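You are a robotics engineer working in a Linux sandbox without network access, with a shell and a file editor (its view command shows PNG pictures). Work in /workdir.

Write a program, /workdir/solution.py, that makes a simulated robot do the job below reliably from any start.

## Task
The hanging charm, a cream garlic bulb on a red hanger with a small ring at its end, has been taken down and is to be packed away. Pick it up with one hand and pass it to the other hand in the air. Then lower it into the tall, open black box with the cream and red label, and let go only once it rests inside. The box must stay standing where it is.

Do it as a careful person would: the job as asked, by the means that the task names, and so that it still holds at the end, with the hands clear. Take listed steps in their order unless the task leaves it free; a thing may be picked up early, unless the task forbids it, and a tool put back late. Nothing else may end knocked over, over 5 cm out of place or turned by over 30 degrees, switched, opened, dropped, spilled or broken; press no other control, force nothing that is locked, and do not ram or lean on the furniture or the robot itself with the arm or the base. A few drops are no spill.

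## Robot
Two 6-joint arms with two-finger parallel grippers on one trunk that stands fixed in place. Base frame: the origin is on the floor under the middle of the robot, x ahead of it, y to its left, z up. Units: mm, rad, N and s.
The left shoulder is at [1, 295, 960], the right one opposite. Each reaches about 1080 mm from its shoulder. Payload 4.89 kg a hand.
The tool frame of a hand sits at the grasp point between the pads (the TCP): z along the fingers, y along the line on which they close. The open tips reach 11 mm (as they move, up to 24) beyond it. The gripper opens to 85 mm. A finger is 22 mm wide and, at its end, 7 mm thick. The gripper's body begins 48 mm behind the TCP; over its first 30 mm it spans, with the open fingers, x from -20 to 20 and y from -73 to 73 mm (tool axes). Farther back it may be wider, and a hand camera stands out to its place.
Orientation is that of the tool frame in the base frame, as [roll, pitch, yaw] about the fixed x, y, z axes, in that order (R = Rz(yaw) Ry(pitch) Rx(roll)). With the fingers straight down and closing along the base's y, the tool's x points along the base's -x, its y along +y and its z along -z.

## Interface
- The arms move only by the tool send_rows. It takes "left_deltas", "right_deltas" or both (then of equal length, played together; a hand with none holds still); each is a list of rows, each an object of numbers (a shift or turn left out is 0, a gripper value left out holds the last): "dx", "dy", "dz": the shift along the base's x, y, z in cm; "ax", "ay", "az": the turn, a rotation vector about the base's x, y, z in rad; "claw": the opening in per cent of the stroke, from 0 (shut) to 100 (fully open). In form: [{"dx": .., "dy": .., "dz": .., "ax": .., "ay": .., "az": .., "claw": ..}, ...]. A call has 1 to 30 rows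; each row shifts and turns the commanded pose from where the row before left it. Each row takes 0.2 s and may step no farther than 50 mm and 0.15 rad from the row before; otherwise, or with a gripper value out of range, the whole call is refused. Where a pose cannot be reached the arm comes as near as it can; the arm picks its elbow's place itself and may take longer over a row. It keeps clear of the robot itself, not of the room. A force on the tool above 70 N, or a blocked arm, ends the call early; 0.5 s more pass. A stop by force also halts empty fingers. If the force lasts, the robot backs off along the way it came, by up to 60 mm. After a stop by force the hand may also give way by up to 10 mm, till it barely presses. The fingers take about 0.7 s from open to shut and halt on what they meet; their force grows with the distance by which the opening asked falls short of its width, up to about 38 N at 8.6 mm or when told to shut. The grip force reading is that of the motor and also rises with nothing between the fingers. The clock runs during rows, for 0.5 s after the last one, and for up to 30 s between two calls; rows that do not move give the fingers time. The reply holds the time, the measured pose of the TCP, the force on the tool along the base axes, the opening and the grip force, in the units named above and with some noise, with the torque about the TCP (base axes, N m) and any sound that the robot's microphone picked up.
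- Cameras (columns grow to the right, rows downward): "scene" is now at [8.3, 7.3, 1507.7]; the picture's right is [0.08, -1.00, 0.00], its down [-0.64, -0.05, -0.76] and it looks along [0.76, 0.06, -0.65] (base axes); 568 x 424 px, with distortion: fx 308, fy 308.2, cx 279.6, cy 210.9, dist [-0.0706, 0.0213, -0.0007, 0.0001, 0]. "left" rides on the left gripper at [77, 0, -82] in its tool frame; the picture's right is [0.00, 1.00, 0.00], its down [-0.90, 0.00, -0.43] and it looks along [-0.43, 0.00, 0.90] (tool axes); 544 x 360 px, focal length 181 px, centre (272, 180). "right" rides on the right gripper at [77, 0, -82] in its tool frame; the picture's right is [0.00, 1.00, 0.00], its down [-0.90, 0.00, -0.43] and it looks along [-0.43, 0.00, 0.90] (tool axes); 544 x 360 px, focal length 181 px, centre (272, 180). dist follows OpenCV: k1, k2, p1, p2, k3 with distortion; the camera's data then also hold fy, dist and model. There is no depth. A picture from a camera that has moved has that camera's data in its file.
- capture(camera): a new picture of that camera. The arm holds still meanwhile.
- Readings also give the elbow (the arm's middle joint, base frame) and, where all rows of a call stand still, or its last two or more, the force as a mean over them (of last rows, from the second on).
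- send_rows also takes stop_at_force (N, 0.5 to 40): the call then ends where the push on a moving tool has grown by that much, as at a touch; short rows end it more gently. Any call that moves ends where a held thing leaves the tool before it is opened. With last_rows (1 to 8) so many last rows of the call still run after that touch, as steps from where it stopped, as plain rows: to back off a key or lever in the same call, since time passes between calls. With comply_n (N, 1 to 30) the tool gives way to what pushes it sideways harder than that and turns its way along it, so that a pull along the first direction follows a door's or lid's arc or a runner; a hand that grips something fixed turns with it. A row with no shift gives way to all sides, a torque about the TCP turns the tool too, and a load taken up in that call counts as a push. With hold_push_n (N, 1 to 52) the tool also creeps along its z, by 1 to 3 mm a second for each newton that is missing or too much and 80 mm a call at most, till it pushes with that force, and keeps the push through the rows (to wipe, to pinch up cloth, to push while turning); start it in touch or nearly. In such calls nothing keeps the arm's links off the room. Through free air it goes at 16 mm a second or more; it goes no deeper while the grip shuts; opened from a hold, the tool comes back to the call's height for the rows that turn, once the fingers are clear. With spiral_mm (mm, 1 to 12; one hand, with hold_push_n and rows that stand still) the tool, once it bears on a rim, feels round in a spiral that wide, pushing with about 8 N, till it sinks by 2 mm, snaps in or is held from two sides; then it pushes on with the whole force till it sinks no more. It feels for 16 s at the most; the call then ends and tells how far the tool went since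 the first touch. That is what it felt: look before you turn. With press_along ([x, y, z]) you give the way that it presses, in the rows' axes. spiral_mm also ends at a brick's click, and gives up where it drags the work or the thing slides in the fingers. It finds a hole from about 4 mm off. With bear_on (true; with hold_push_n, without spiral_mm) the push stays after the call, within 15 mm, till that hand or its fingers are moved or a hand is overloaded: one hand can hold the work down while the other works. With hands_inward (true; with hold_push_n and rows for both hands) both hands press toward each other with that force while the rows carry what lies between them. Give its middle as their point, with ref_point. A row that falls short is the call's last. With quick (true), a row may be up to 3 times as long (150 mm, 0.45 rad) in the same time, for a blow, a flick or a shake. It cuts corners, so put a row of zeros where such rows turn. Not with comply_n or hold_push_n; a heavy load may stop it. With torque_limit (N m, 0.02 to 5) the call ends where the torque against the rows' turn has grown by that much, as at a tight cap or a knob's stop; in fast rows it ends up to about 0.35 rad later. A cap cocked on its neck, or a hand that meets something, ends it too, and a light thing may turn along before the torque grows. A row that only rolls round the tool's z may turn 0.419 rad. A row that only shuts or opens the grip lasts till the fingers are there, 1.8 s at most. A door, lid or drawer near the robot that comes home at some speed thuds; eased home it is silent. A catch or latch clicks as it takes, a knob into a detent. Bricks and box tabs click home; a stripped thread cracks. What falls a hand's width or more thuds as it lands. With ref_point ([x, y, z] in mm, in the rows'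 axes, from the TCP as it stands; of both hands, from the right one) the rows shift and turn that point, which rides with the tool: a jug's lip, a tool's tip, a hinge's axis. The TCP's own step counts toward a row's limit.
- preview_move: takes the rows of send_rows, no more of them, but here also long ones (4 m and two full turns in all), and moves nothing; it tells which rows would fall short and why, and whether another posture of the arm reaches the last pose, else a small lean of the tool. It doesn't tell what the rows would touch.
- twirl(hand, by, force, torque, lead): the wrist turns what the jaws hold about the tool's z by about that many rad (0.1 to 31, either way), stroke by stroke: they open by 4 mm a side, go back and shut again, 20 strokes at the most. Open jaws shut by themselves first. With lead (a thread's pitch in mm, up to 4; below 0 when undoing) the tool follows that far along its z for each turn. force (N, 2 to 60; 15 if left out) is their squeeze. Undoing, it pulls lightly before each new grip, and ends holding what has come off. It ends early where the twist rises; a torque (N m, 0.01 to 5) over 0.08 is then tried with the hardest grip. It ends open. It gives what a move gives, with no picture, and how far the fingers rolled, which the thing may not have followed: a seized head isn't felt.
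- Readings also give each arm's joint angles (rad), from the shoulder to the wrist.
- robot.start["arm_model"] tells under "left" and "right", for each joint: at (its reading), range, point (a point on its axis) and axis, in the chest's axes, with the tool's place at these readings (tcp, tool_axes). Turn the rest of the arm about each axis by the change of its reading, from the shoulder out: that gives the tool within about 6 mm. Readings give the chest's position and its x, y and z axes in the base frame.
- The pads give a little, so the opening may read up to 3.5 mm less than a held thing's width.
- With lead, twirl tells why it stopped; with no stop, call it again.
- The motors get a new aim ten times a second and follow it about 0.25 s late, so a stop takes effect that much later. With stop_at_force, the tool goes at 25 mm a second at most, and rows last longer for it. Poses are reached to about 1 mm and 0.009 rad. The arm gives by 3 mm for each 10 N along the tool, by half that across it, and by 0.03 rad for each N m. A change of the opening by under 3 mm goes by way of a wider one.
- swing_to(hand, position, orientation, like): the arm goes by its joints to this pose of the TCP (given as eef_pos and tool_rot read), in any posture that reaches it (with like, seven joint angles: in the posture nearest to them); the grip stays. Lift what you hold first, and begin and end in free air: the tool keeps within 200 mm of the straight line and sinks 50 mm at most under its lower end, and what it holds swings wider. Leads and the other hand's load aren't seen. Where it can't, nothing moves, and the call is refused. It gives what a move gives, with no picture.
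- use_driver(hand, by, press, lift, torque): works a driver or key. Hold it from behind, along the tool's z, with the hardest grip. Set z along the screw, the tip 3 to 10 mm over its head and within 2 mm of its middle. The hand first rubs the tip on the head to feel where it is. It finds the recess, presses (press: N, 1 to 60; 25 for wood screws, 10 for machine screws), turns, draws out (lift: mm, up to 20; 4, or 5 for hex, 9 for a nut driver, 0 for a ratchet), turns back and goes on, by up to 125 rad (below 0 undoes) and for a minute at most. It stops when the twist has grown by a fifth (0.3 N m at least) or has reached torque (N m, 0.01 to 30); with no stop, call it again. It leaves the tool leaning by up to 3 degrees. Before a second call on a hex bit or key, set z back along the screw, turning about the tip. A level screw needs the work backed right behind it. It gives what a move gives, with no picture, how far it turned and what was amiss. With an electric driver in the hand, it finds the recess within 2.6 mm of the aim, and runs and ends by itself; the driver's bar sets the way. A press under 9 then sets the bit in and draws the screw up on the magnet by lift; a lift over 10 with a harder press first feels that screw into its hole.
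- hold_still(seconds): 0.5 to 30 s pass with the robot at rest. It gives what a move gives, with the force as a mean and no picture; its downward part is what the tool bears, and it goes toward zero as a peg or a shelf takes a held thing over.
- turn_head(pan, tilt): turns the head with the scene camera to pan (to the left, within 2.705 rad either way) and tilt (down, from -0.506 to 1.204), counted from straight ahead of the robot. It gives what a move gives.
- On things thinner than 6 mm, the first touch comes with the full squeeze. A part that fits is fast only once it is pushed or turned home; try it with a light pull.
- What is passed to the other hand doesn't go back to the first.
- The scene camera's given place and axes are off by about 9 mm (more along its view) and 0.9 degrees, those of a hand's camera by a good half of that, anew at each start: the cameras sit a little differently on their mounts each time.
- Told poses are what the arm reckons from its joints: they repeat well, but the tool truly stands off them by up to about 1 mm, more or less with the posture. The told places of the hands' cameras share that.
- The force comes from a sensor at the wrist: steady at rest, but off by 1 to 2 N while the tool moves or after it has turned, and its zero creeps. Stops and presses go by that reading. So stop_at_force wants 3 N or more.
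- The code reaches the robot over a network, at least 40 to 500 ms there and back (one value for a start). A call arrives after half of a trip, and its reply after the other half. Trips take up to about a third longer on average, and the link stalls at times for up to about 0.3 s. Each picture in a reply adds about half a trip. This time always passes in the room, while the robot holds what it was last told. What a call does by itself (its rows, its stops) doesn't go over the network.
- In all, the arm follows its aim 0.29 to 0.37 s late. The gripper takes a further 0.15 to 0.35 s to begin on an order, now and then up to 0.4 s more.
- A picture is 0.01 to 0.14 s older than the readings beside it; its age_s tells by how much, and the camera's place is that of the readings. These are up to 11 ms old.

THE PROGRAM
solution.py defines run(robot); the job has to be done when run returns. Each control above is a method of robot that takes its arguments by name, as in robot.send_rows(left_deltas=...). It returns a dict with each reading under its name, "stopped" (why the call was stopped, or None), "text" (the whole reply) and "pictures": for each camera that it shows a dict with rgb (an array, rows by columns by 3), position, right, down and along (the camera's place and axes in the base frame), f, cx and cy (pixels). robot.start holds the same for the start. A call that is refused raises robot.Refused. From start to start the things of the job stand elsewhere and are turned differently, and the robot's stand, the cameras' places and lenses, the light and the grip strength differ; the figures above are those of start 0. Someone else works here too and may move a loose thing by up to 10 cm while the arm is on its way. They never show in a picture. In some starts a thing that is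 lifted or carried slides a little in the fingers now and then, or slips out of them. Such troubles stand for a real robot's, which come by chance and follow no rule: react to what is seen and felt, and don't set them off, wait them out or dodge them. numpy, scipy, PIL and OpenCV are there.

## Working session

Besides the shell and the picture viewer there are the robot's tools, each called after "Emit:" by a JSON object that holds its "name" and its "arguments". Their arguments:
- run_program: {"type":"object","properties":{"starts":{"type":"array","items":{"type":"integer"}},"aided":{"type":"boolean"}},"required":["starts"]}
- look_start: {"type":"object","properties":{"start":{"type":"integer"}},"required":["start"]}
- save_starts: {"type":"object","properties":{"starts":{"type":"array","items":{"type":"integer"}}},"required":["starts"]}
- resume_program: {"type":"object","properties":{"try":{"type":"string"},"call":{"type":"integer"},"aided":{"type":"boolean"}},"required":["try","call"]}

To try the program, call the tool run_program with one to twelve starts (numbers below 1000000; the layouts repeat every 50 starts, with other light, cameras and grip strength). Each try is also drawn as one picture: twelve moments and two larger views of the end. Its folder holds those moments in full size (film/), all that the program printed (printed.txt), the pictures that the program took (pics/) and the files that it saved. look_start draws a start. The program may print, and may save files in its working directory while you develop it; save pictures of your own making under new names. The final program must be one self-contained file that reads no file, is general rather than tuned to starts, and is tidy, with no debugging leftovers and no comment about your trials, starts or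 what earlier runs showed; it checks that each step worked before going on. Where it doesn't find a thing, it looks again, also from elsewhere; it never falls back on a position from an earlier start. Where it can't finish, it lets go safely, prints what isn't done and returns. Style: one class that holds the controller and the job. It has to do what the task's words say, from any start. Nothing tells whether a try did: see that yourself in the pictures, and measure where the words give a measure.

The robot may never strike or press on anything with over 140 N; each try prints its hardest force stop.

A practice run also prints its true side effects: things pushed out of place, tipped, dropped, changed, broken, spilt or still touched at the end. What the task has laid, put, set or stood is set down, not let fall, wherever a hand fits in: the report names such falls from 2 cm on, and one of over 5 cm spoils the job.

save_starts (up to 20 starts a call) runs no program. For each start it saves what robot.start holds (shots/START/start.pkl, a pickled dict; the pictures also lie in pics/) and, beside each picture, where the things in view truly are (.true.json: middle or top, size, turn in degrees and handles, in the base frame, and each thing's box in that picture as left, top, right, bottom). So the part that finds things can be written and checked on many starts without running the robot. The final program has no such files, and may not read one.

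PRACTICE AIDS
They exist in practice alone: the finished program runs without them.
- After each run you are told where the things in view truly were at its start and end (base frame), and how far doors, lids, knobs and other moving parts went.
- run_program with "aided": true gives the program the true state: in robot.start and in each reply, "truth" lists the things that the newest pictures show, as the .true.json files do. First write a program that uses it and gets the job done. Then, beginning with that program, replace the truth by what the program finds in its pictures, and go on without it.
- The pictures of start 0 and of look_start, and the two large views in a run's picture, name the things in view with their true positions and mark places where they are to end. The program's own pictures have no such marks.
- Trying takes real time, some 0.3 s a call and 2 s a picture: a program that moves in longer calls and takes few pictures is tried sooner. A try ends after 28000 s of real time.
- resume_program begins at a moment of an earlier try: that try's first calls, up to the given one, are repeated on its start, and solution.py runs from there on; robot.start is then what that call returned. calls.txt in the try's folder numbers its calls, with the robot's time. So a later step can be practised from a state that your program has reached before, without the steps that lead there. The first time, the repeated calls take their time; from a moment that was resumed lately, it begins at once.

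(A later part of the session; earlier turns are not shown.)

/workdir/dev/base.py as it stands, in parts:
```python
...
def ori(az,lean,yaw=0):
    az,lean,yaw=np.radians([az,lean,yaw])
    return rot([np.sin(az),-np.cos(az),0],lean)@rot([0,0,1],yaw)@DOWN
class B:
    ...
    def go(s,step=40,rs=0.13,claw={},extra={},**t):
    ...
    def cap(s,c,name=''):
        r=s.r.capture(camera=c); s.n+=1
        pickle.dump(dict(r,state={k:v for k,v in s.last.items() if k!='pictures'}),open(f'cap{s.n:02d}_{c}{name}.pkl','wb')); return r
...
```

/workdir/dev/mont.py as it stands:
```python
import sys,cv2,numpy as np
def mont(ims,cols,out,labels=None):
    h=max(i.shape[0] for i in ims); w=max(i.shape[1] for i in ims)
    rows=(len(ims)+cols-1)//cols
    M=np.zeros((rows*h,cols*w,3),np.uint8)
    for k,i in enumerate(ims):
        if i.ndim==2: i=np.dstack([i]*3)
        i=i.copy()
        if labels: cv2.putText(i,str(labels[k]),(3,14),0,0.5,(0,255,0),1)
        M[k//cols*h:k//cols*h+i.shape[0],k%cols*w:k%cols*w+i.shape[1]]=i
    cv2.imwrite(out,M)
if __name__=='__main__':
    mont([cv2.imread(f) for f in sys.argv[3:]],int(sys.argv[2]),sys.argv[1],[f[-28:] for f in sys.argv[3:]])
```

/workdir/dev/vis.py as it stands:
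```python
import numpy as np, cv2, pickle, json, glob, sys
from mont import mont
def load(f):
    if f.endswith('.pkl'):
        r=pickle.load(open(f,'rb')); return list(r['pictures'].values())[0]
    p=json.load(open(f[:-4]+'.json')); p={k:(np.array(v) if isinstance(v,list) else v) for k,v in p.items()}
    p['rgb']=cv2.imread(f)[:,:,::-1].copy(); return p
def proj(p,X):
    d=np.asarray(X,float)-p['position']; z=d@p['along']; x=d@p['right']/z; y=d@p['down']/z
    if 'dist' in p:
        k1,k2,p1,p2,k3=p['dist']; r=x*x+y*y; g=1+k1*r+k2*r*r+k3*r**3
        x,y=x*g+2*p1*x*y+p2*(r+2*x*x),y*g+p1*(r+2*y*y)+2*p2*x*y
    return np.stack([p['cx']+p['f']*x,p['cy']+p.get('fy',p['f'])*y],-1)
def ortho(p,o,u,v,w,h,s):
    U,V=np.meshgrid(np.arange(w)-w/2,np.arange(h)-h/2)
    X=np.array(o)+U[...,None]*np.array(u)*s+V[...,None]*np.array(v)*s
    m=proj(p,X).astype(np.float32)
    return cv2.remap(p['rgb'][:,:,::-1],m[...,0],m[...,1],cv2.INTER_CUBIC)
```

Emit:
{"name": "run_program", "arguments": {"starts": [2], "aided": true}}

```text
start 2: the program ran to its end; ended at 67 s after 48 calls; force stops 0; side effects: none; picture: runs/004_start2/film.png
truly, at the start (base frame, mm): garlic charm middle [830.0, 96.0, 955.0], turned -167.0 degrees; recipe box middle [842.0, -81.0, 1002.0], turned 97.0 degrees
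truly, at the end (base frame, mm): garlic charm middle [851.0, -66.0, 1014.0], turned -166.0 degrees; recipe box middle [842.0, -81.0, 1002.0], turned 97.0 degrees; potato masher middle [1040.0, -120.0, 970.0], turned -86.0 degrees; kitchen scale tare button middle [1034.0, 225.0, 959.0], slid to -0.0 (shut 0.0, open 2.0); tuna chunk middle [1167.0, -192.0, 957.0], turned 126.0 degrees; tuna chunk middle [1159.0, -217.0, 957.0], turned -162.0 degrees; utensil drawer middle [893.0, 57.0, 772.0], slid to 0.0 (shut 0.0, open 360.0); opened tuna can middle [1180.0, -210.0, 960.0], turned -70.0 degrees; tuna chunk middle [1193.0, -192.0, 957.0], turned 54.0 degrees; kitchen scale middle [1120.0, 280.0, 949.0], turned -90.0 degrees; tuna chunk middle [1180.0, -232.0, 957.0], turned -90.0 degrees; garlic clove middle [1200.0, -1.0, 951.0], turned 0.0 degrees; garlic ramekin middle [1200.0, 20.0, 958.0], turned -90.0 degrees; garlic clove middle [1200.0, 41.0, 951.0], turned -180.0 degrees; tuna chunk middle [1201.0, -217.0, 957.0], turned -18.0 degrees; garlic clove middle [1221.0, 20.0, 951.0], turned 90.0 degrees
truly, parts that move: utensil drawer slides from 0 (shut) to 360 (open) mm: 0 at the start, 0 to 0 on the way, 0 at the end; kitchen scale tare button slides from 0 (shut) to 2 (open) mm: -0 at the start, -0 to -0 on the way, -0 at the end
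003 [0.276, 0.6, 0.0, 1.094, 2.353, 1.662, -3.021] F [0.8, 1.2, 7.3] w 6.7 t 48.8 []
   truth [('garlic charm', [852.0, -80.0, 1089.0], -149.0, 18), ('recipe box', [842.0, -81.0, 1002.0], 97.0, 0)]
go right [ 852.9  -79.7 1071.6] err [ 0.4  0.1 -0.7] 0.006 [0.278, 0.634, 0.0, 1.201, 2.491, 1.669, -3.014] F [0.2, -0.3, -0.6] w 6.7 t 53.0 []
   truth [('garlic charm', [852.0, -80.0, 1027.0], -150.0, 18), ('recipe box', [842.0, -81.0, 1002.0], 97.0, 0)]
STOP stopped in row 17 (right hand): the force on the tool changed by as much as was asked; the commanded pose now lies on the row's line, as far along as the tool got
go right [ 852.9  -79.7 1046.6] err [-0.2  0.1 10.8] 0.006 [0.278, 0.641, 0.0, 1.223, 2.522, 1.669, -3.014] F [0.4, 0.2, 0.8] w 6.7 t 57.7 []
   truth [('garlic charm', [852.0, -80.0, 1014.0], -150.0, 18), ('recipe box', [842.0, -81.0, 1002.0], 97.0, 0)]
time: 57.7
left_eef_pos: [760.7, 199.0, 1149.1]
left_tool_rot: [-2.255, 0.421, -2.939]
left_wrist_force: [-1.2, -1.9, 0.8]
left_moment: [0.13, -0.04, 0.28]
left_width: 72.9
left_finger_force: 0.1
left_joint angles: [-0.141, 0.307, 0.0, 1.583, 2.377, 0.712, 0.086]
left_elbow: [188.1, 431.0, 1364.9]
right_eef_pos: [852.7, -79.6, 1057.4]
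right_tool_rot: [-3.14, -0.663, 0.115]
right_wrist_force: [0.4, 0.2, 0.8]
right_moment: [0.01, -0.04, 0.01]
right_width: 6.7
right_finger_force: 22.8
right_joint angles: [0.278, 0.641, 0.0, 1.223, 2.522, 1.669, -3.014]
right_elbow: [302.9, -343.9, 1300.9]
right joints allow a turn about the tool's z of: [5.934, 0.0]
chest position: [0.0, 0.2, 959.9]
chest axes: [[1.0, 0.0, 0.0], [0.0, 1.0, 0.0], [0.0, 0.0, 1.0]]
head pan, tilt: [0.122, 0.396]
stopped in row 17 (right hand): the force on the tool changed by as much as was asked; the commanded pose now lies on the row's line, as far along as the tool got
claw right 22 18.9 0.2 [0.1, -0.3, -0.2] 60.8
   truth [('garlic charm', [852.0, -76.0, 1014.0], -154.0, 18), ('recipe box', [842.0, -81.0, 1002.0], 97.0, 0)]
go right [ 834.4  -81.6 1081.1] err [-0.1  0.7  0.3] 0.002 [0.284, 0.585, 0.0, 1.253, 2.492, 1.679, -3.012] F [0.4, 0.1, -0.4] w 18.9 t 63.9 []
   truth [('garlic charm', [851.0, -66.0, 1014.0], -166.0, 15), ('recipe box', [842.0, -81.0, 1002.0], 97.0, 0)]
go right [ 834.4  -81.6 1141.1] err [ 0.2 -0.7 -0.4] 0.001 [0.283, 0.555, 0.0, 1.147, 2.354, 1.677, -3.014] F [-0.1, -0.3, -0.6] w 18.9 t 66.1 []
   truth [('garlic charm', [851.0, -66.0, 1014.0], -166.0, 15), ('recipe box', [842.0, -81.0, 1002.0], 97.0, 0)]
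```

```bash
cd /workdir; head -36 runs/004_start2/printed.txt | cut -c1-190 | sed "s/, ('recipe.*//"; python3 dev/mont.py view/m1.png 4 $(ls runs/004_start2/pics/*t.png | tail -n +4 | head -20)
```

```text
go left [ 827.2  199.6 1110.6] err [-1.  -0.4  0.2] 0.003 [-0.07, 0.658, 0.0, 0.878, 1.524, 0.96, 1.553] F [0.5, -3.2, -0.5] w 68.5 t 3.6 []
go right [ 600 -350 1250] err [-0.1 -0.2  0.1] 0.002 [-0.12, 0.12, 0.0, 1.164, 1.286, 1.571, -0.122] F [0.1, -0.1, 0.1] w 85.3 t 3.6 []
go left [ 825.4  184.  1009.8] err [-0.1 -0.4 -0.7] 0.003 [-0.049, 0.686, 0.0, 1.094, 1.785, 0.958, 1.578] F [0.3, -3.4, 0.3] w 68.5 t 5.2 []
   truth [('garlic charm', [830.0, 96.0, 955.0], -167.0, 96)
go left [826.9 155.9 969.6] err [0.1 0.3 0.1] 0.001 [-0.012, 0.728, 0.0, 1.134, 1.892, 0.96, 1.623] F [0.8, -2.8, -0.1] w 68.5 t 7.8 []
   truth [('garlic charm', [830.0, 96.0, 955.0], -167.0, 96)
claw left 0 43.3 22.8 [0.5, -3.1, 0.2] 10.9
   truth [('garlic charm', [830.0, 96.0, 955.0], -167.0, 96)
go left [ 827.1  156.5 1049.6] err [0. 0. 0.] 0.0 [-0.012, 0.684, 0.0, 1.002, 1.714, 0.96, 1.623] F [0.6, -3.2, -1.2] w 43.3 t 13.1 []
   truth [('garlic charm', [830.0, 96.0, 1035.0], -167.0, 96)
a2 [-0.04762848 -0.97966413  0.19490952]
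go left [ 826.8  119.2 1105.7] err [ 0.3 -1.2 -0.8] 0.002 [-0.033, 0.572, 0.0, 1.351, 2.438, 0.646, 1.607] F [-1.0, -4.1, 0.6] w 43.3 t 19.4 []
go right [ 748.8  -17.9 1211.9] err [-0.6 -0.8 -0.4] 0.003 [0.318, 0.368, 0.0, 1.292, 2.402, 1.438, -1.419] F [1.3, 0.3, 6.5] w 85.3 t 19.4 []
   truth [('garlic charm', [828.0, 56.0, 1110.0], 174.0, 78)
go right [ 790.3    5.6 1160.7] err [ 0.4  0.  -0.3] 0.006 [0.333, 0.508, 0.0, 1.216, 2.461, 1.449, -1.408] F [1.2, 0.8, 6.3] w 42.0 t 22.8 []
go right [ 817.    20.7 1127.7] err [0.5 0.1 0.8] 0.005 [0.342, 0.6, 0.0, 1.161, 2.505, 1.456, -1.403] F [1.4, 0.4, 6.4] w 42.0 t 25.7 []
   truth [('garlic charm', [828.0, 56.0, 1110.0], 174.0, 78)
claw right 0 7.1 22.7 [1.3, -0.1, 6.6] 29.5
[-0.5, -3.6, 0.2]
   truth [('garlic charm', [828.0, 56.0, 1109.0], 173.0, 78)
claw left 85 72.9 0.0 [-0.8, -4.5, 0.7] 32.4
6.7
go left [ 810.7  157.2 1131. ] err [0.  0.7 0.6] 0.002 [-0.093, 0.487, 0.0, 1.395, 2.325, 0.623, 1.518] F [-0.4, -4.2, 0.5] w 72.9 t 34.1 []
   truth [('garlic charm', [828.0, 56.0, 1109.0], 173.0, 79)
go left [ 760  200 1150] err [ 0.7 -1.  -1. ] 0.004 [-0.141, 0.307, 0.0, 1.585, 2.379, 0.71, 0.087] F [-1.2, -1.6, 1.0] w 72.9 t 38.5 []
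   truth [('garlic charm', [828.0, 56.0, 1109.0], 173.0, 79)
go right [ 840    0 1190] err [-0.2 -0.3  0.3] 0.005 [0.342, 0.646, 0.0, 0.873, 2.183, 1.571, -1.923] F [1.4, 0.9, 6.6] w 6.7 t 41.5 []
go right [ 852.9  -79.7 1201.6] err [-0.5 -0.  -0.6] 0.004 [0.276, 0.592, 0.0, 0.932, 2.182, 1.662, -3.023] F [1.3, 1.0, 7.0] w 6.7 t 45.3 []
   truth [('garlic charm', [852.0, -80.0, 1158.0], -149.0, 18)
go right [ 852.9  -79.7 1131.6] err [-0.2 -0.   0.8] 0.003 [0.276, 0.6, 0.0, 1.094, 2.353, 1.662, -3.021] F [0.8, 1.2, 7.3] w 6.7 t 48.8 []
   truth [('garlic charm', [852.0, -80.0, 1089.0], -149.0, 18)
go right [ 852.9  -79.7 1071.6] err [ 0.4  0.1 -0.7] 0.006 [0.278, 0.634, 0.0, 1.201, 2.491, 1.669, -3.014] F [0.2, -0.3, -0.6] w 6.7 t 53.0 []
   truth [('garlic charm', [852.0, -80.0, 1027.0], -150.0, 18)
STOP stopped in row 17 (right hand): the force on the tool changed by as much as was asked; the commanded pose now lies on the row's line, as far along as the tool got
go right [ 852.9  -79.7 1046.6] err [-0.2  0.1 10.8] 0.006 [0.278, 0.641, 0.0, 1.223, 2.522, 1.669, -3.014] F [0.4, 0.2, 0.8] w 6.7 t 57.7 []
   truth [('garlic charm', [852.0, -80.0, 1014.0], -150.0, 18)
```

View /workdir/view/m1.png

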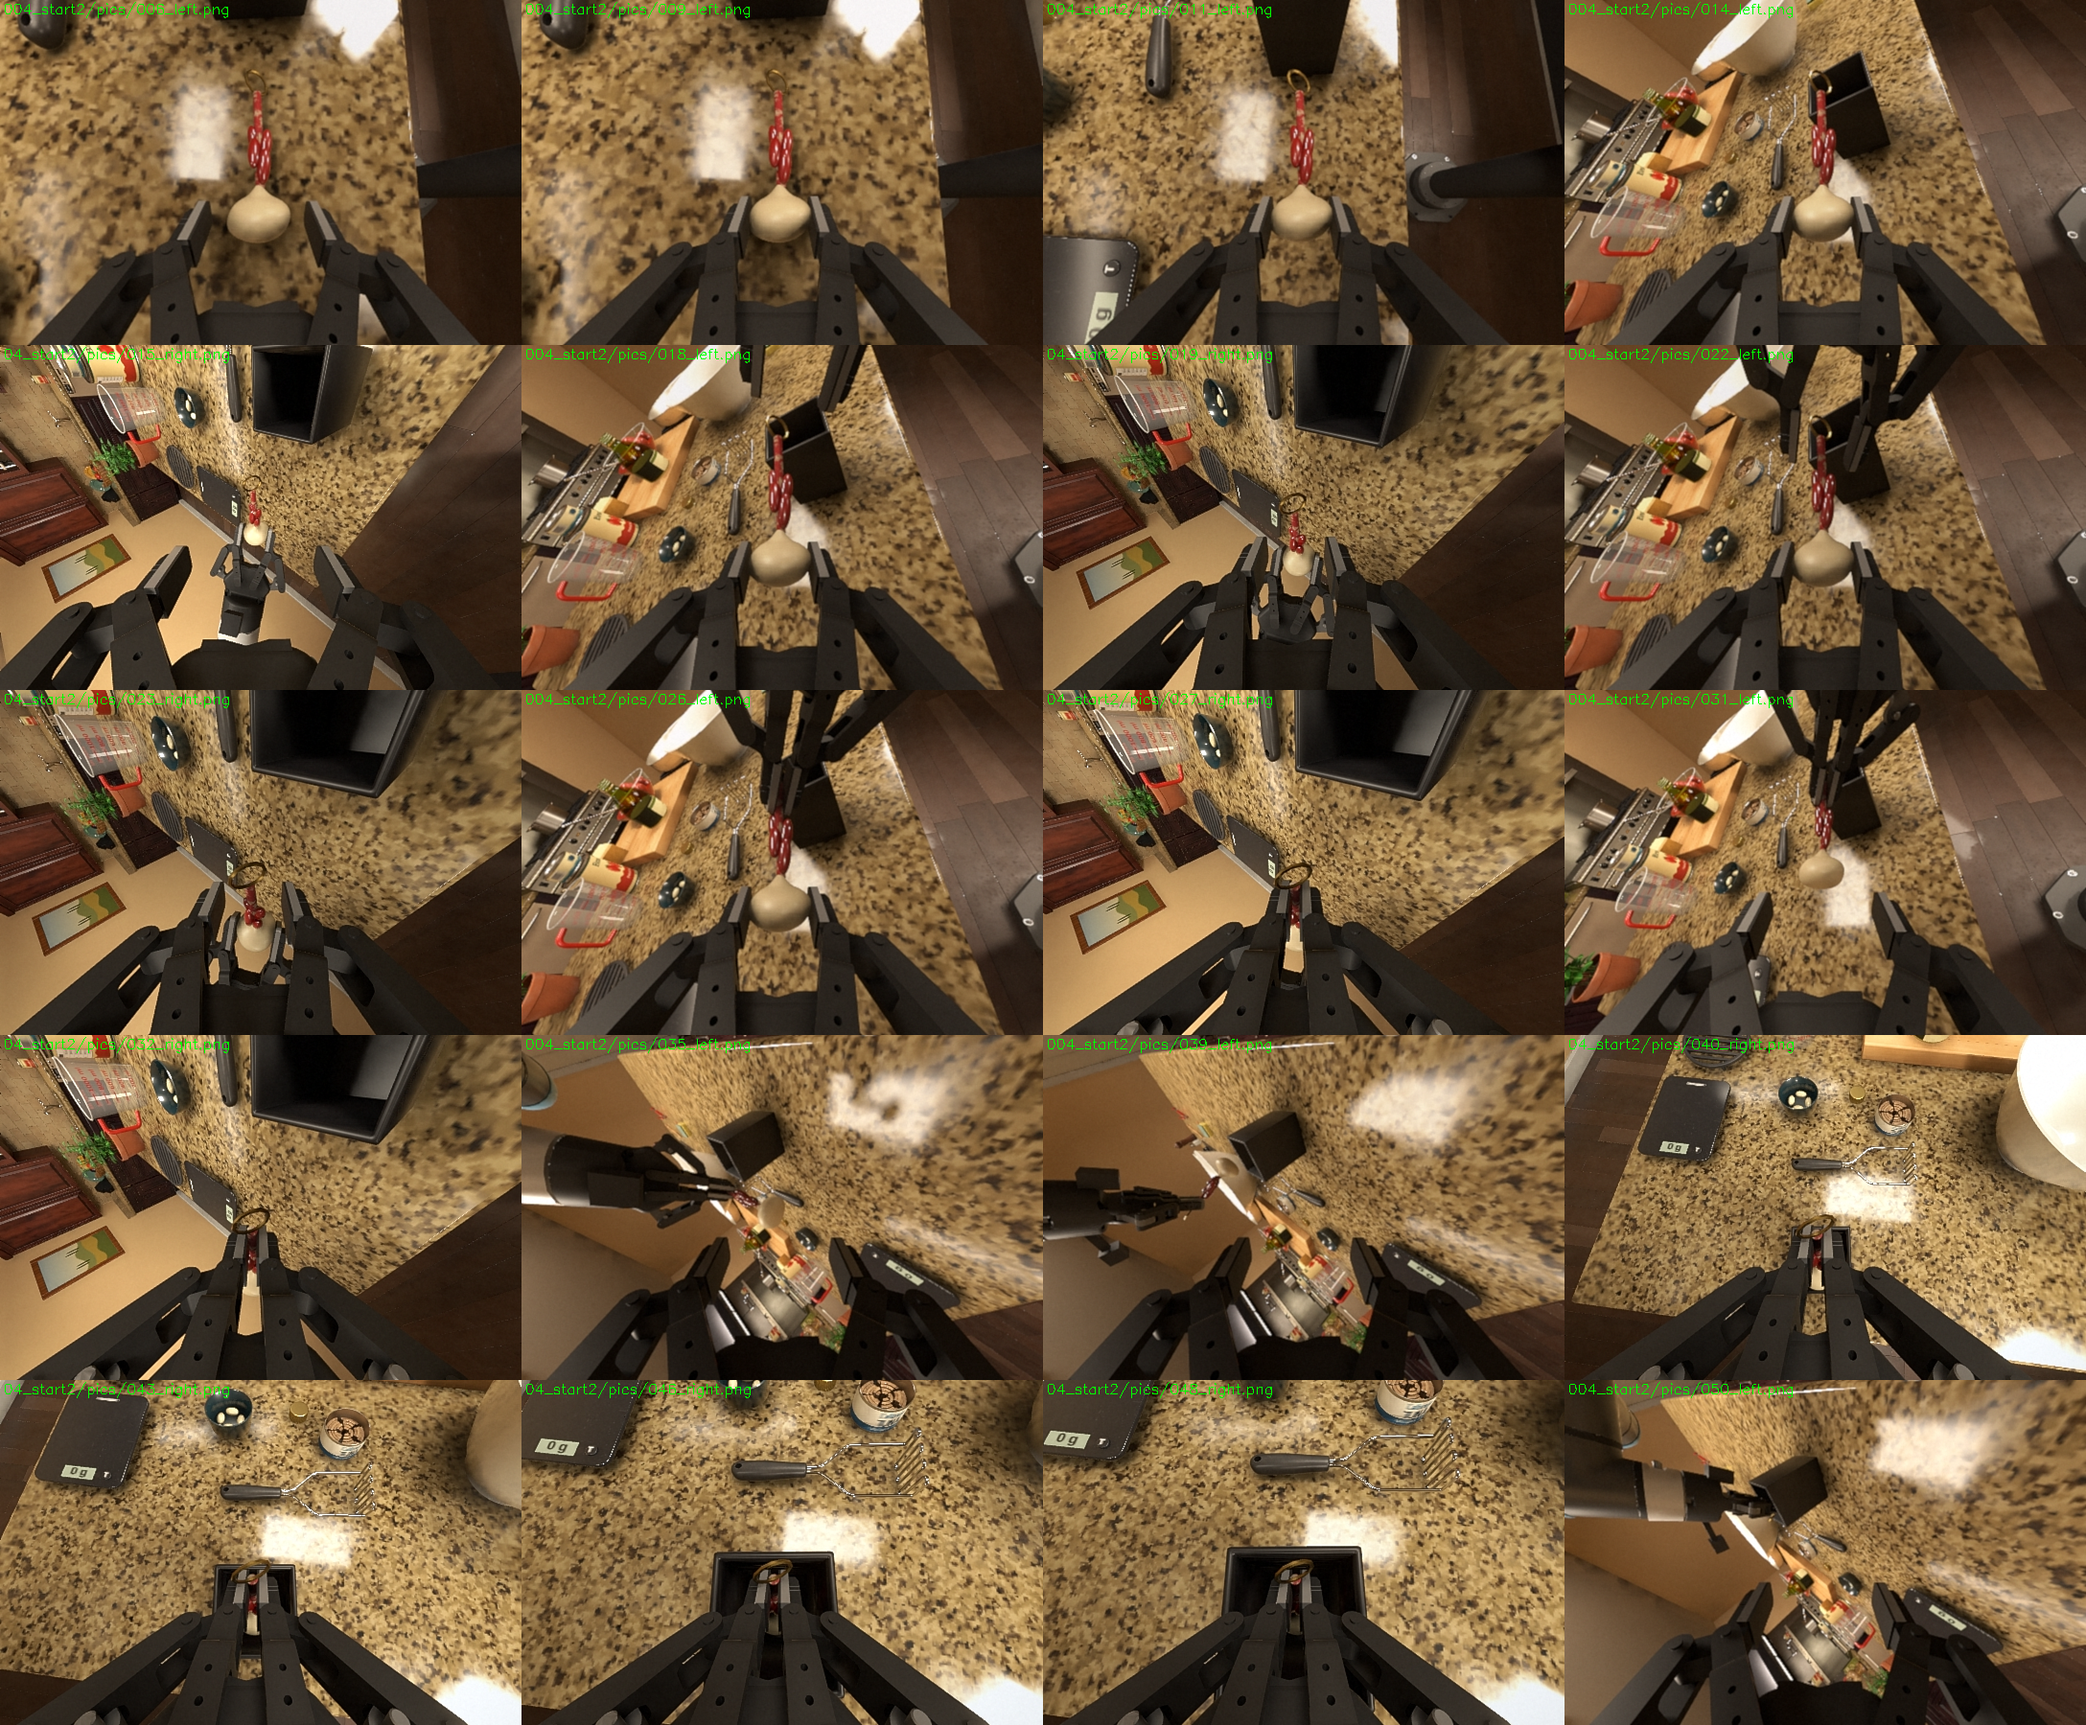

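```bash
cd /workdir/dev; ls ../runs/004_start2/*.pkl | tail -14; python3 - <<'E'
from vis import *
from scipy.spatial.transform import Rotation as Rot
fs=sorted(glob.glob('../runs/004_start2/*.pkl'))
ims=[cv2.resize(load(f)['rgb'][130:330,150:390,::-1],None,fx=2.5,fy=2.5,interpolation=cv2.INTER_CUBIC) for f in fs[-4:-1]]
ims.append(cv2.resize(load(fs[-1])['rgb'][30:230,120:360,::-1],None,fx=2.5,fy=2.5,interpolation=cv2.INTER_CUBIC))
L=[f for f in fs if 'left' in f]
for f in (L[-3],L[-1]):
    r=pickle.load(open(f,'rb')); s=r['state']; p=np.array(s['right_eef_pos']); R=Rot.from_euler('xyz',s['right_tool_rot']).as_matrix()
    im=ortho(load(f),p-80*R[:,2],R[:,2],-R[:,0],600,500,0.6)
    im=(255*(im/255.)**0.6).astype(np.uint8)
    for z in range(-240,100,40):
        k=int(300+(z+80)/.6); cv2.line(im,(k,0),(k,500),(0,120,0)); cv2.putText(im,str(z),(k-8,28),0,.35,(255,255,255))
    for x in range(-120,121,40):
        k=int(250-x/.6); cv2.line(im,(0,k),(600,k),(0,120,0)); cv2.putText(im,str(x),(0,k),0,.35,(255,255,255))
    ims.append(im)
mont(ims,3,'../view/m1.png')
E
```

```text
../runs/004_start2/cap15_left.pkl
../runs/004_start2/cap16_right.pkl
../runs/004_start2/cap17_left.pkl
../runs/004_start2/cap18_left.pkl
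../runs/004_start2/cap19_right.pkl
../runs/004_start2/cap20_scene.pkl
../runs/004_start2/cap21_right.pkl
../runs/004_start2/cap22_right.pkl
../runs/004_start2/cap23_right.pkl
../runs/004_start2/cap24_left.pkl
../runs/004_start2/cap25_right.pkl
../runs/004_start2/cap26_right.pkl
../runs/004_start2/cap27_right.pkl
../runs/004_start2/cap28_left.pkl
```

View /workdir/view/m1.png

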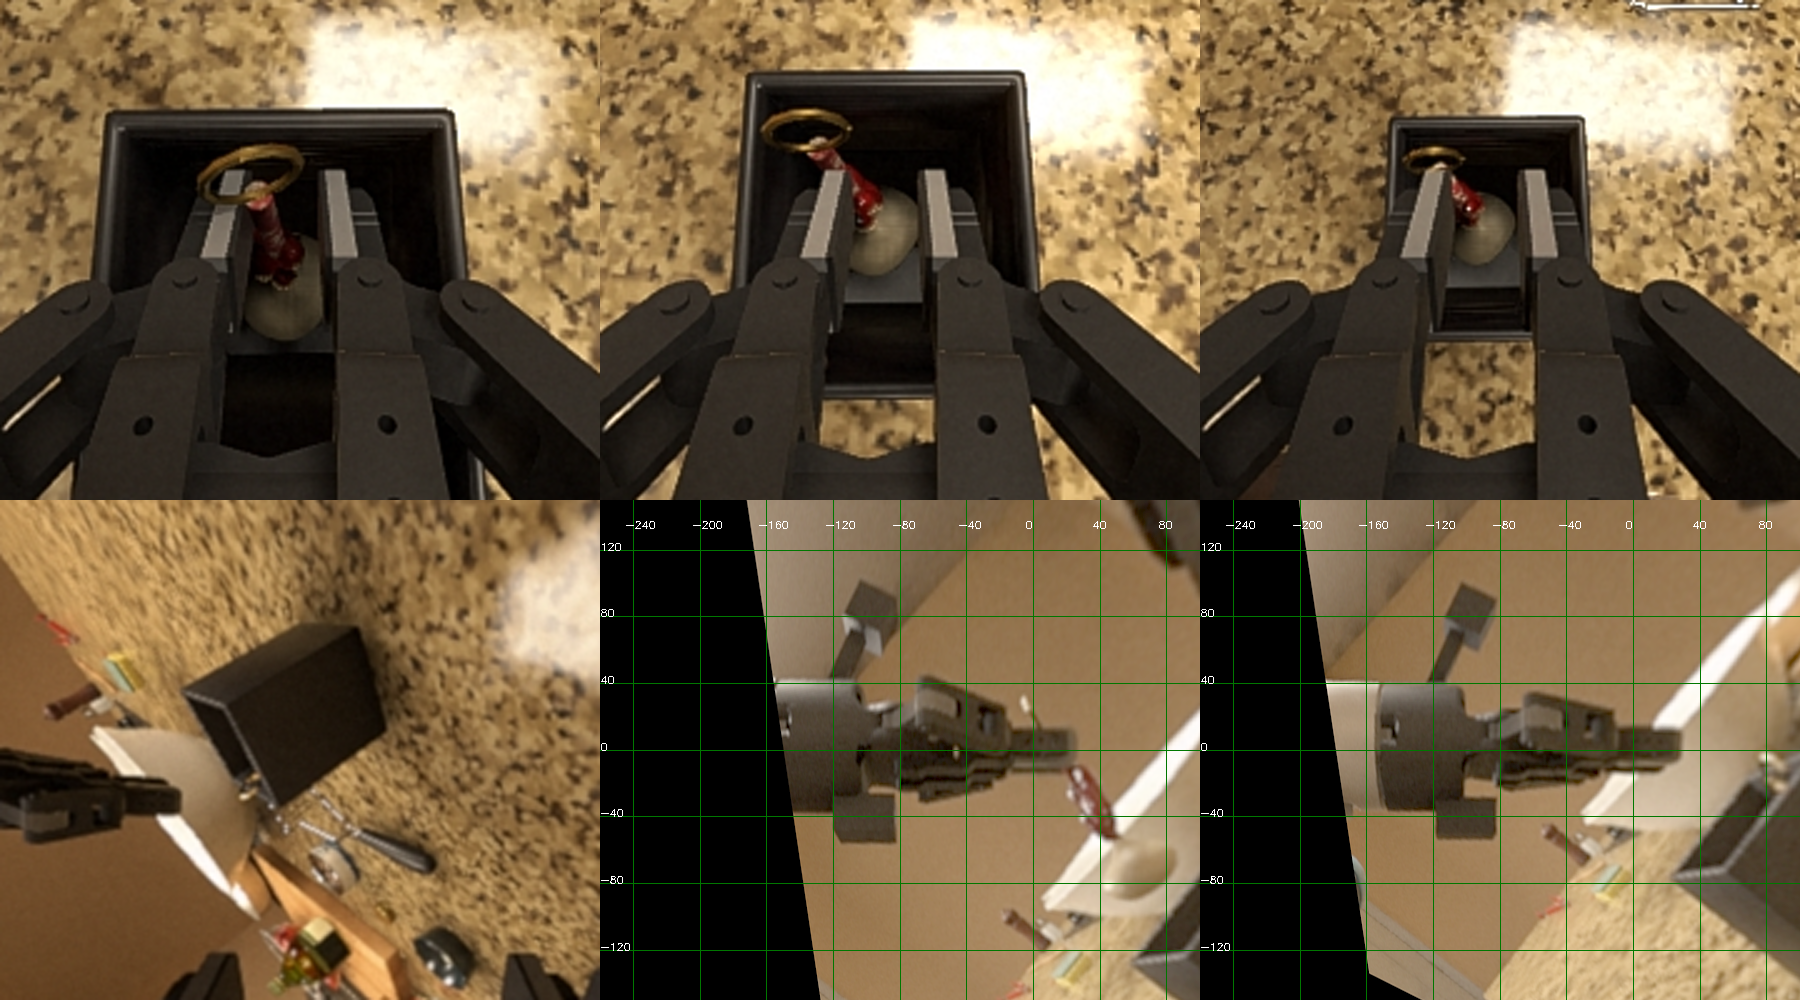

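```bash
cd /workdir; cat dev/base.py > solution.py; cat >> solution.py <<'E'
def run(robot):
    b=B(robot)
    import builtins
    for (x,y,z),(az,lean,yaw) in (((720,170,1280),(0,10,0)),((780,260,1190),(-60,35,70)),((800,150,1180),(-10,45,140))):
        b.go(left=([x,y,z],ori(az,lean,yaw)),right=([x,-y,z],ori(-az,lean,-yaw)),step=45,rs=.14)
        b.cap('left'); b.cap('right')
def print(*a): pass
E
```

```text
(no output)
```

Emit:
{"name": "run_program", "arguments": {"starts": [0,1,3,5,7,9,11,12,13,14,17,19], "aided": true}}

```text
start 0: the program ran to its end; ended at 12 s after 9 calls; force stops 0; side effects: none; picture: runs/005_start0/film.png
truly, at the start (base frame, mm): garlic charm middle [880.0, 96.0, 955.0], turned -167.0 degrees; recipe box middle [858.0, -59.0, 1002.0], turned 17.0 degrees
truly, at the end (base frame, mm): garlic charm middle [880.0, 96.0, 955.0], turned -167.0 degrees; recipe box middle [858.0, -59.0, 1002.0], turned 17.0 degrees; potato masher middle [1090.0, -120.0, 970.0], turned -86.0 degrees; kitchen scale tare button middle [1084.0, 225.0, 959.0], slid to -0.0 (shut 0.0, open 2.0); utensil drawer middle [943.0, 57.0, 772.0], slid to 0.0 (shut 0.0, open 360.0)
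truly, parts that move: kitchen scale tare button slides from 0 (shut) to 2 (open) mm: -0 at the start, -0 to -0 on the way, -0 at the end; utensil drawer slides from 0 (shut) to 360 (open) mm: 0 at the start, 0 to 0 on the way, 0 at the end

start 1: the program ran to its end; ended at 13 s after 9 calls; force stops 0; side effects: none; picture: runs/005_start1/film.png
truly, at the start (base frame, mm): garlic charm middle [880.0, 96.0, 955.0], turned -167.0 degrees; recipe box middle [815.0, -233.0, 1002.0], turned -30.0 degrees
truly, at the end (base frame, mm): garlic charm middle [880.0, 96.0, 955.0], turned -167.0 degrees; recipe box middle [815.0, -233.0, 1002.0], turned -30.0 degrees; potato masher middle [1090.0, -120.0, 970.0], turned -86.0 degrees; kitchen scale tare button middle [1084.0, 225.0, 959.0], slid to -0.0 (shut 0.0, open 2.0); utensil drawer middle [943.0, 56.0, 772.0], slid to 0.0 (shut 0.0, open 360.0)
truly, parts that move: kitchen scale tare button slides from 0 (shut) to 2 (open) mm: -0 at the start, -0 to -0 on the way, -0 at the end; utensil drawer slides from 0 (shut) to 360 (open) mm: 0 at the start, 0 to 0 on the way, 0 at the end

start 3: the program ran to its end; ended at 11 s after 9 calls; force stops 0; side effects: none; picture: runs/005_start3/film.png
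truly, at the start (base frame, mm): garlic charm middle [880.0, 96.0, 955.0], turned -167.0 degrees; recipe box middle [833.0, -68.0, 1002.0], turned -151.0 degrees
truly, at the end (base frame, mm): garlic charm middle [880.0, 96.0, 955.0], turned -167.0 degrees; recipe box middle [833.0, -68.0, 1002.0], turned -151.0 degrees; potato masher middle [1090.0, -120.0, 970.0], turned -86.0 degrees; kitchen scale tare button middle [1084.0, 225.0, 959.0], slid to -0.0 (shut 0.0, open 2.0); utensil drawer middle [943.0, 56.0, 772.0], slid to 0.0 (shut 0.0, open 360.0)
truly, parts that move: kitchen scale tare button slides from 0 (shut) to 2 (open) mm: -0 at the start, -0 to -0 on the way, -0 at the end; utensil drawer slides from 0 (shut) to 360 (open) mm: 0 at the start, 0 to 0 on the way, 0 at the end

start 5: the program ran to its end; ended at 11 s after 9 calls; force stops 0; side effects: none; picture: runs/005_start5/film.png
truly, at the start (base frame, mm): garlic charm middle [880.0, 46.0, 955.0], turned -167.0 degrees; recipe box middle [907.0, -120.0, 1002.0], turned -2.0 degrees
truly, at the end (base frame, mm): garlic charm middle [880.0, 46.0, 955.0], turned -167.0 degrees; recipe box middle [907.0, -120.0, 1002.0], turned -2.0 degrees; kitchen scale tare button middle [1084.0, 175.0, 959.0], slid to -0.0 (shut 0.0, open 2.0); potato masher middle [1090.0, -170.0, 970.0], turned -86.0 degrees; kitchen scale middle [1170.0, 230.0, 949.0], turned -90.0 degrees
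truly, parts that move: kitchen scale tare button slides from 0 (shut) to 2 (open) mm: -0 at the start, -0 to -0 on the way, -0 at the end

start 7: the program ran to its end; ended at 14 s after 9 calls; force stops 0; side effects: none; picture: runs/005_start7/film.png
truly, at the start (base frame, mm): garlic charm middle [880.0, 46.0, 955.0], turned -167.0 degrees; recipe box middle [805.0, -362.0, 1002.0], turned -113.0 degrees
truly, at the end (base frame, mm): garlic charm middle [880.0, 46.0, 955.0], turned -167.0 degrees; recipe box middle [805.0, -362.0, 1002.0], turned -113.0 degrees; kitchen scale tare button middle [1084.0, 175.0, 959.0], slid to -0.0 (shut 0.0, open 2.0); potato masher middle [1090.0, -170.0, 970.0], turned -86.0 degrees; kitchen scale middle [1170.0, 230.0, 949.0], turned -90.0 degrees
truly, parts that move: kitchen scale tare button slides from 0 (shut) to 2 (open) mm: -0 at the start, -0 to -0 on the way, -0 at the end

start 9: the program ran to its end; ended at 14 s after 9 calls; force stops 0; side effects: none; picture: runs/005_start9/film.png
truly, at the start (base frame, mm): garlic charm middle [880.0, 146.0, 955.0], turned -167.0 degrees; recipe box middle [783.0, -89.0, 1002.0], turned -78.0 degrees
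truly, at the end (base frame, mm): garlic charm middle [880.0, 146.0, 955.0], turned -167.0 degrees; recipe box middle [783.0, -89.0, 1002.0], turned -78.0 degrees; potato masher middle [1090.0, -70.0, 970.0], turned -86.0 degrees; kitchen scale tare button middle [1084.0, 275.0, 959.0], slid to -0.0 (shut 0.0, open 2.0); utensil drawer middle [943.0, 106.0, 772.0], slid to 0.0 (shut 0.0, open 360.0)
truly, parts that move: utensil drawer slides from 0 (shut) to 360 (open) mm: 0 at the start, 0 to 0 on the way, 0 at the end; kitchen scale tare button slides from 0 (shut) to 2 (open) mm: -0 at the start, -0 to -0 on the way, -0 at the end

start 11: the program ran to its end; ended at 12 s after 9 calls; force stops 0; side effects: none; picture: runs/005_start11/film.png
truly, at the start (base frame, mm): garlic charm middle [880.0, 96.0, 955.0], turned -167.0 degrees; recipe box middle [903.0, -312.0, 1002.0], turned -76.0 degrees
truly, at the end (base frame, mm): garlic charm middle [880.0, 96.0, 955.0], turned -167.0 degrees; recipe box middle [903.0, -312.0, 1002.0], turned -76.0 degrees; potato masher middle [1090.0, -120.0, 970.0], turned -86.0 degrees; kitchen scale tare button middle [1084.0, 225.0, 959.0], slid to -0.0 (shut 0.0, open 2.0); utensil drawer middle [943.0, 57.0, 772.0], slid to 0.0 (shut 0.0, open 360.0)
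truly, parts that move: kitchen scale tare button slides from 0 (shut) to 2 (open) mm: -0 at the start, -0 to -0 on the way, -0 at the end; utensil drawer slides from 0 (shut) to 360 (open) mm: 0 at the start, 0 to 0 on the way, 0 at the end

start 12: the program ran to its end; ended at 10 s after 9 calls; force stops 0; side effects: none; picture: runs/005_start12/film.png
truly, at the start (base frame, mm): garlic charm middle [880.0, 96.0, 955.0], turned -167.0 degrees; recipe box middle [873.0, -254.0, 1002.0], turned -180.0 degrees
truly, at the end (base frame, mm): garlic charm middle [880.0, 96.0, 955.0], turned -167.0 degrees; recipe box middle [873.0, -254.0, 1002.0], turned -180.0 degrees; potato masher middle [1090.0, -120.0, 970.0], turned -86.0 degrees; kitchen scale tare button middle [1084.0, 225.0, 959.0], slid to -0.0 (shut 0.0, open 2.0); utensil drawer middle [943.0, 57.0, 772.0], slid to 0.0 (shut 0.0, open 360.0)
truly, parts that move: kitchen scale tare button slides from 0 (shut) to 2 (open) mm: -0 at the start, -0 to -0 on the way, -0 at the end; utensil drawer slides from 0 (shut) to 360 (open) mm: 0 at the start, 0 to 0 on the way, 0 at the end

start 13: the program ran to its end; ended at 10 s after 9 calls; force stops 0; side effects: none; picture: runs/005_start13/film.png
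truly, at the start (base frame, mm): garlic charm middle [930.0, 96.0, 955.0], turned -167.0 degrees; recipe box middle [918.0, -82.0, 1002.0], turned 79.0 degrees
truly, at the end (base frame, mm): garlic charm middle [930.0, 96.0, 955.0], turned -167.0 degrees; recipe box middle [918.0, -82.0, 1002.0], turned 79.0 degrees; potato masher middle [1140.0, -120.0, 970.0], turned -86.0 degrees; kitchen scale tare button middle [1134.0, 225.0, 959.0], slid to -0.0 (shut 0.0, open 2.0)
truly, parts that move: kitchen scale tare button slides from 0 (shut) to 2 (open) mm: -0 at the start, -0 to -0 on the way, -0 at the end

start 14: the program ran to its end; ended at 13 s after 9 calls; force stops 0; side effects: none; picture: runs/005_start14/film.png
truly, at the start (base frame, mm): garlic charm middle [930.0, 46.0, 955.0], turned -167.0 degrees; recipe box middle [855.0, -293.0, 1002.0], turned -59.0 degrees
truly, at the end (base frame, mm): garlic charm middle [930.0, 46.0, 955.0], turned -167.0 degrees; recipe box middle [855.0, -293.0, 1002.0], turned -59.0 degrees; kitchen scale tare button middle [1134.0, 175.0, 959.0], slid to -0.0 (shut 0.0, open 2.0); potato masher middle [1140.0, -170.0, 970.0], turned -86.0 degrees
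truly, parts that move: kitchen scale tare button slides from 0 (shut) to 2 (open) mm: -0 at the start, -0 to -0 on the way, -0 at the end

start 17: the program ran to its end; ended at 10 s after 9 calls; force stops 0; side effects: none; picture: runs/005_start17/film.png
truly, at the start (base frame, mm): garlic charm middle [930.0, 46.0, 955.0], turned -167.0 degrees; recipe box middle [865.0, -106.0, 1002.0], turned -19.0 degrees
truly, at the end (base frame, mm): garlic charm middle [930.0, 46.0, 955.0], turned -167.0 degrees; recipe box middle [865.0, -106.0, 1002.0], turned -19.0 degrees; kitchen scale tare button middle [1134.0, 175.0, 959.0], slid to -0.0 (shut 0.0, open 2.0); potato masher middle [1140.0, -170.0, 970.0], turned -86.0 degrees
truly, parts that move: kitchen scale tare button slides from 0 (shut) to 2 (open) mm: -0 at the start, -0 to -0 on the way, -0 at the end

start 19: the program ran to its end; ended at 12 s after 9 calls; force stops 0; side effects: none; picture: runs/005_start19/film.png
truly, at the start (base frame, mm): garlic charm middle [880.0, 146.0, 955.0], turned -167.0 degrees; recipe box middle [785.0, -177.0, 1002.0], turned 45.0 degrees
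truly, at the end (base frame, mm): garlic charm middle [880.0, 146.0, 955.0], turned -167.0 degrees; recipe box middle [785.0, -177.0, 1002.0], turned 45.0 degrees; potato masher middle [1090.0, -70.0, 970.0], turned -86.0 degrees; kitchen scale tare button middle [1084.0, 275.0, 959.0], slid to -0.0 (shut 0.0, open 2.0); utensil drawer middle [943.0, 106.0, 772.0], slid to 0.0 (shut 0.0, open 360.0)
truly, parts that move: kitchen scale tare button slides from 0 (shut) to 2 (open) mm: -0 at the start, -0 to -0 on the way, -0 at the end; utensil drawer slides from 0 (shut) to 360 (open) mm: 0 at the start, 0 to 0 on the way, 0 at the end
```

```bash
cd /workdir; python3 dev/mont.py view/m1.png 3 $(ls runs/005_start13/pics/*t.png | tail -6)  $(ls runs/005_start7/pics/*t.png | tail -6)
```

```text
(no output)
```

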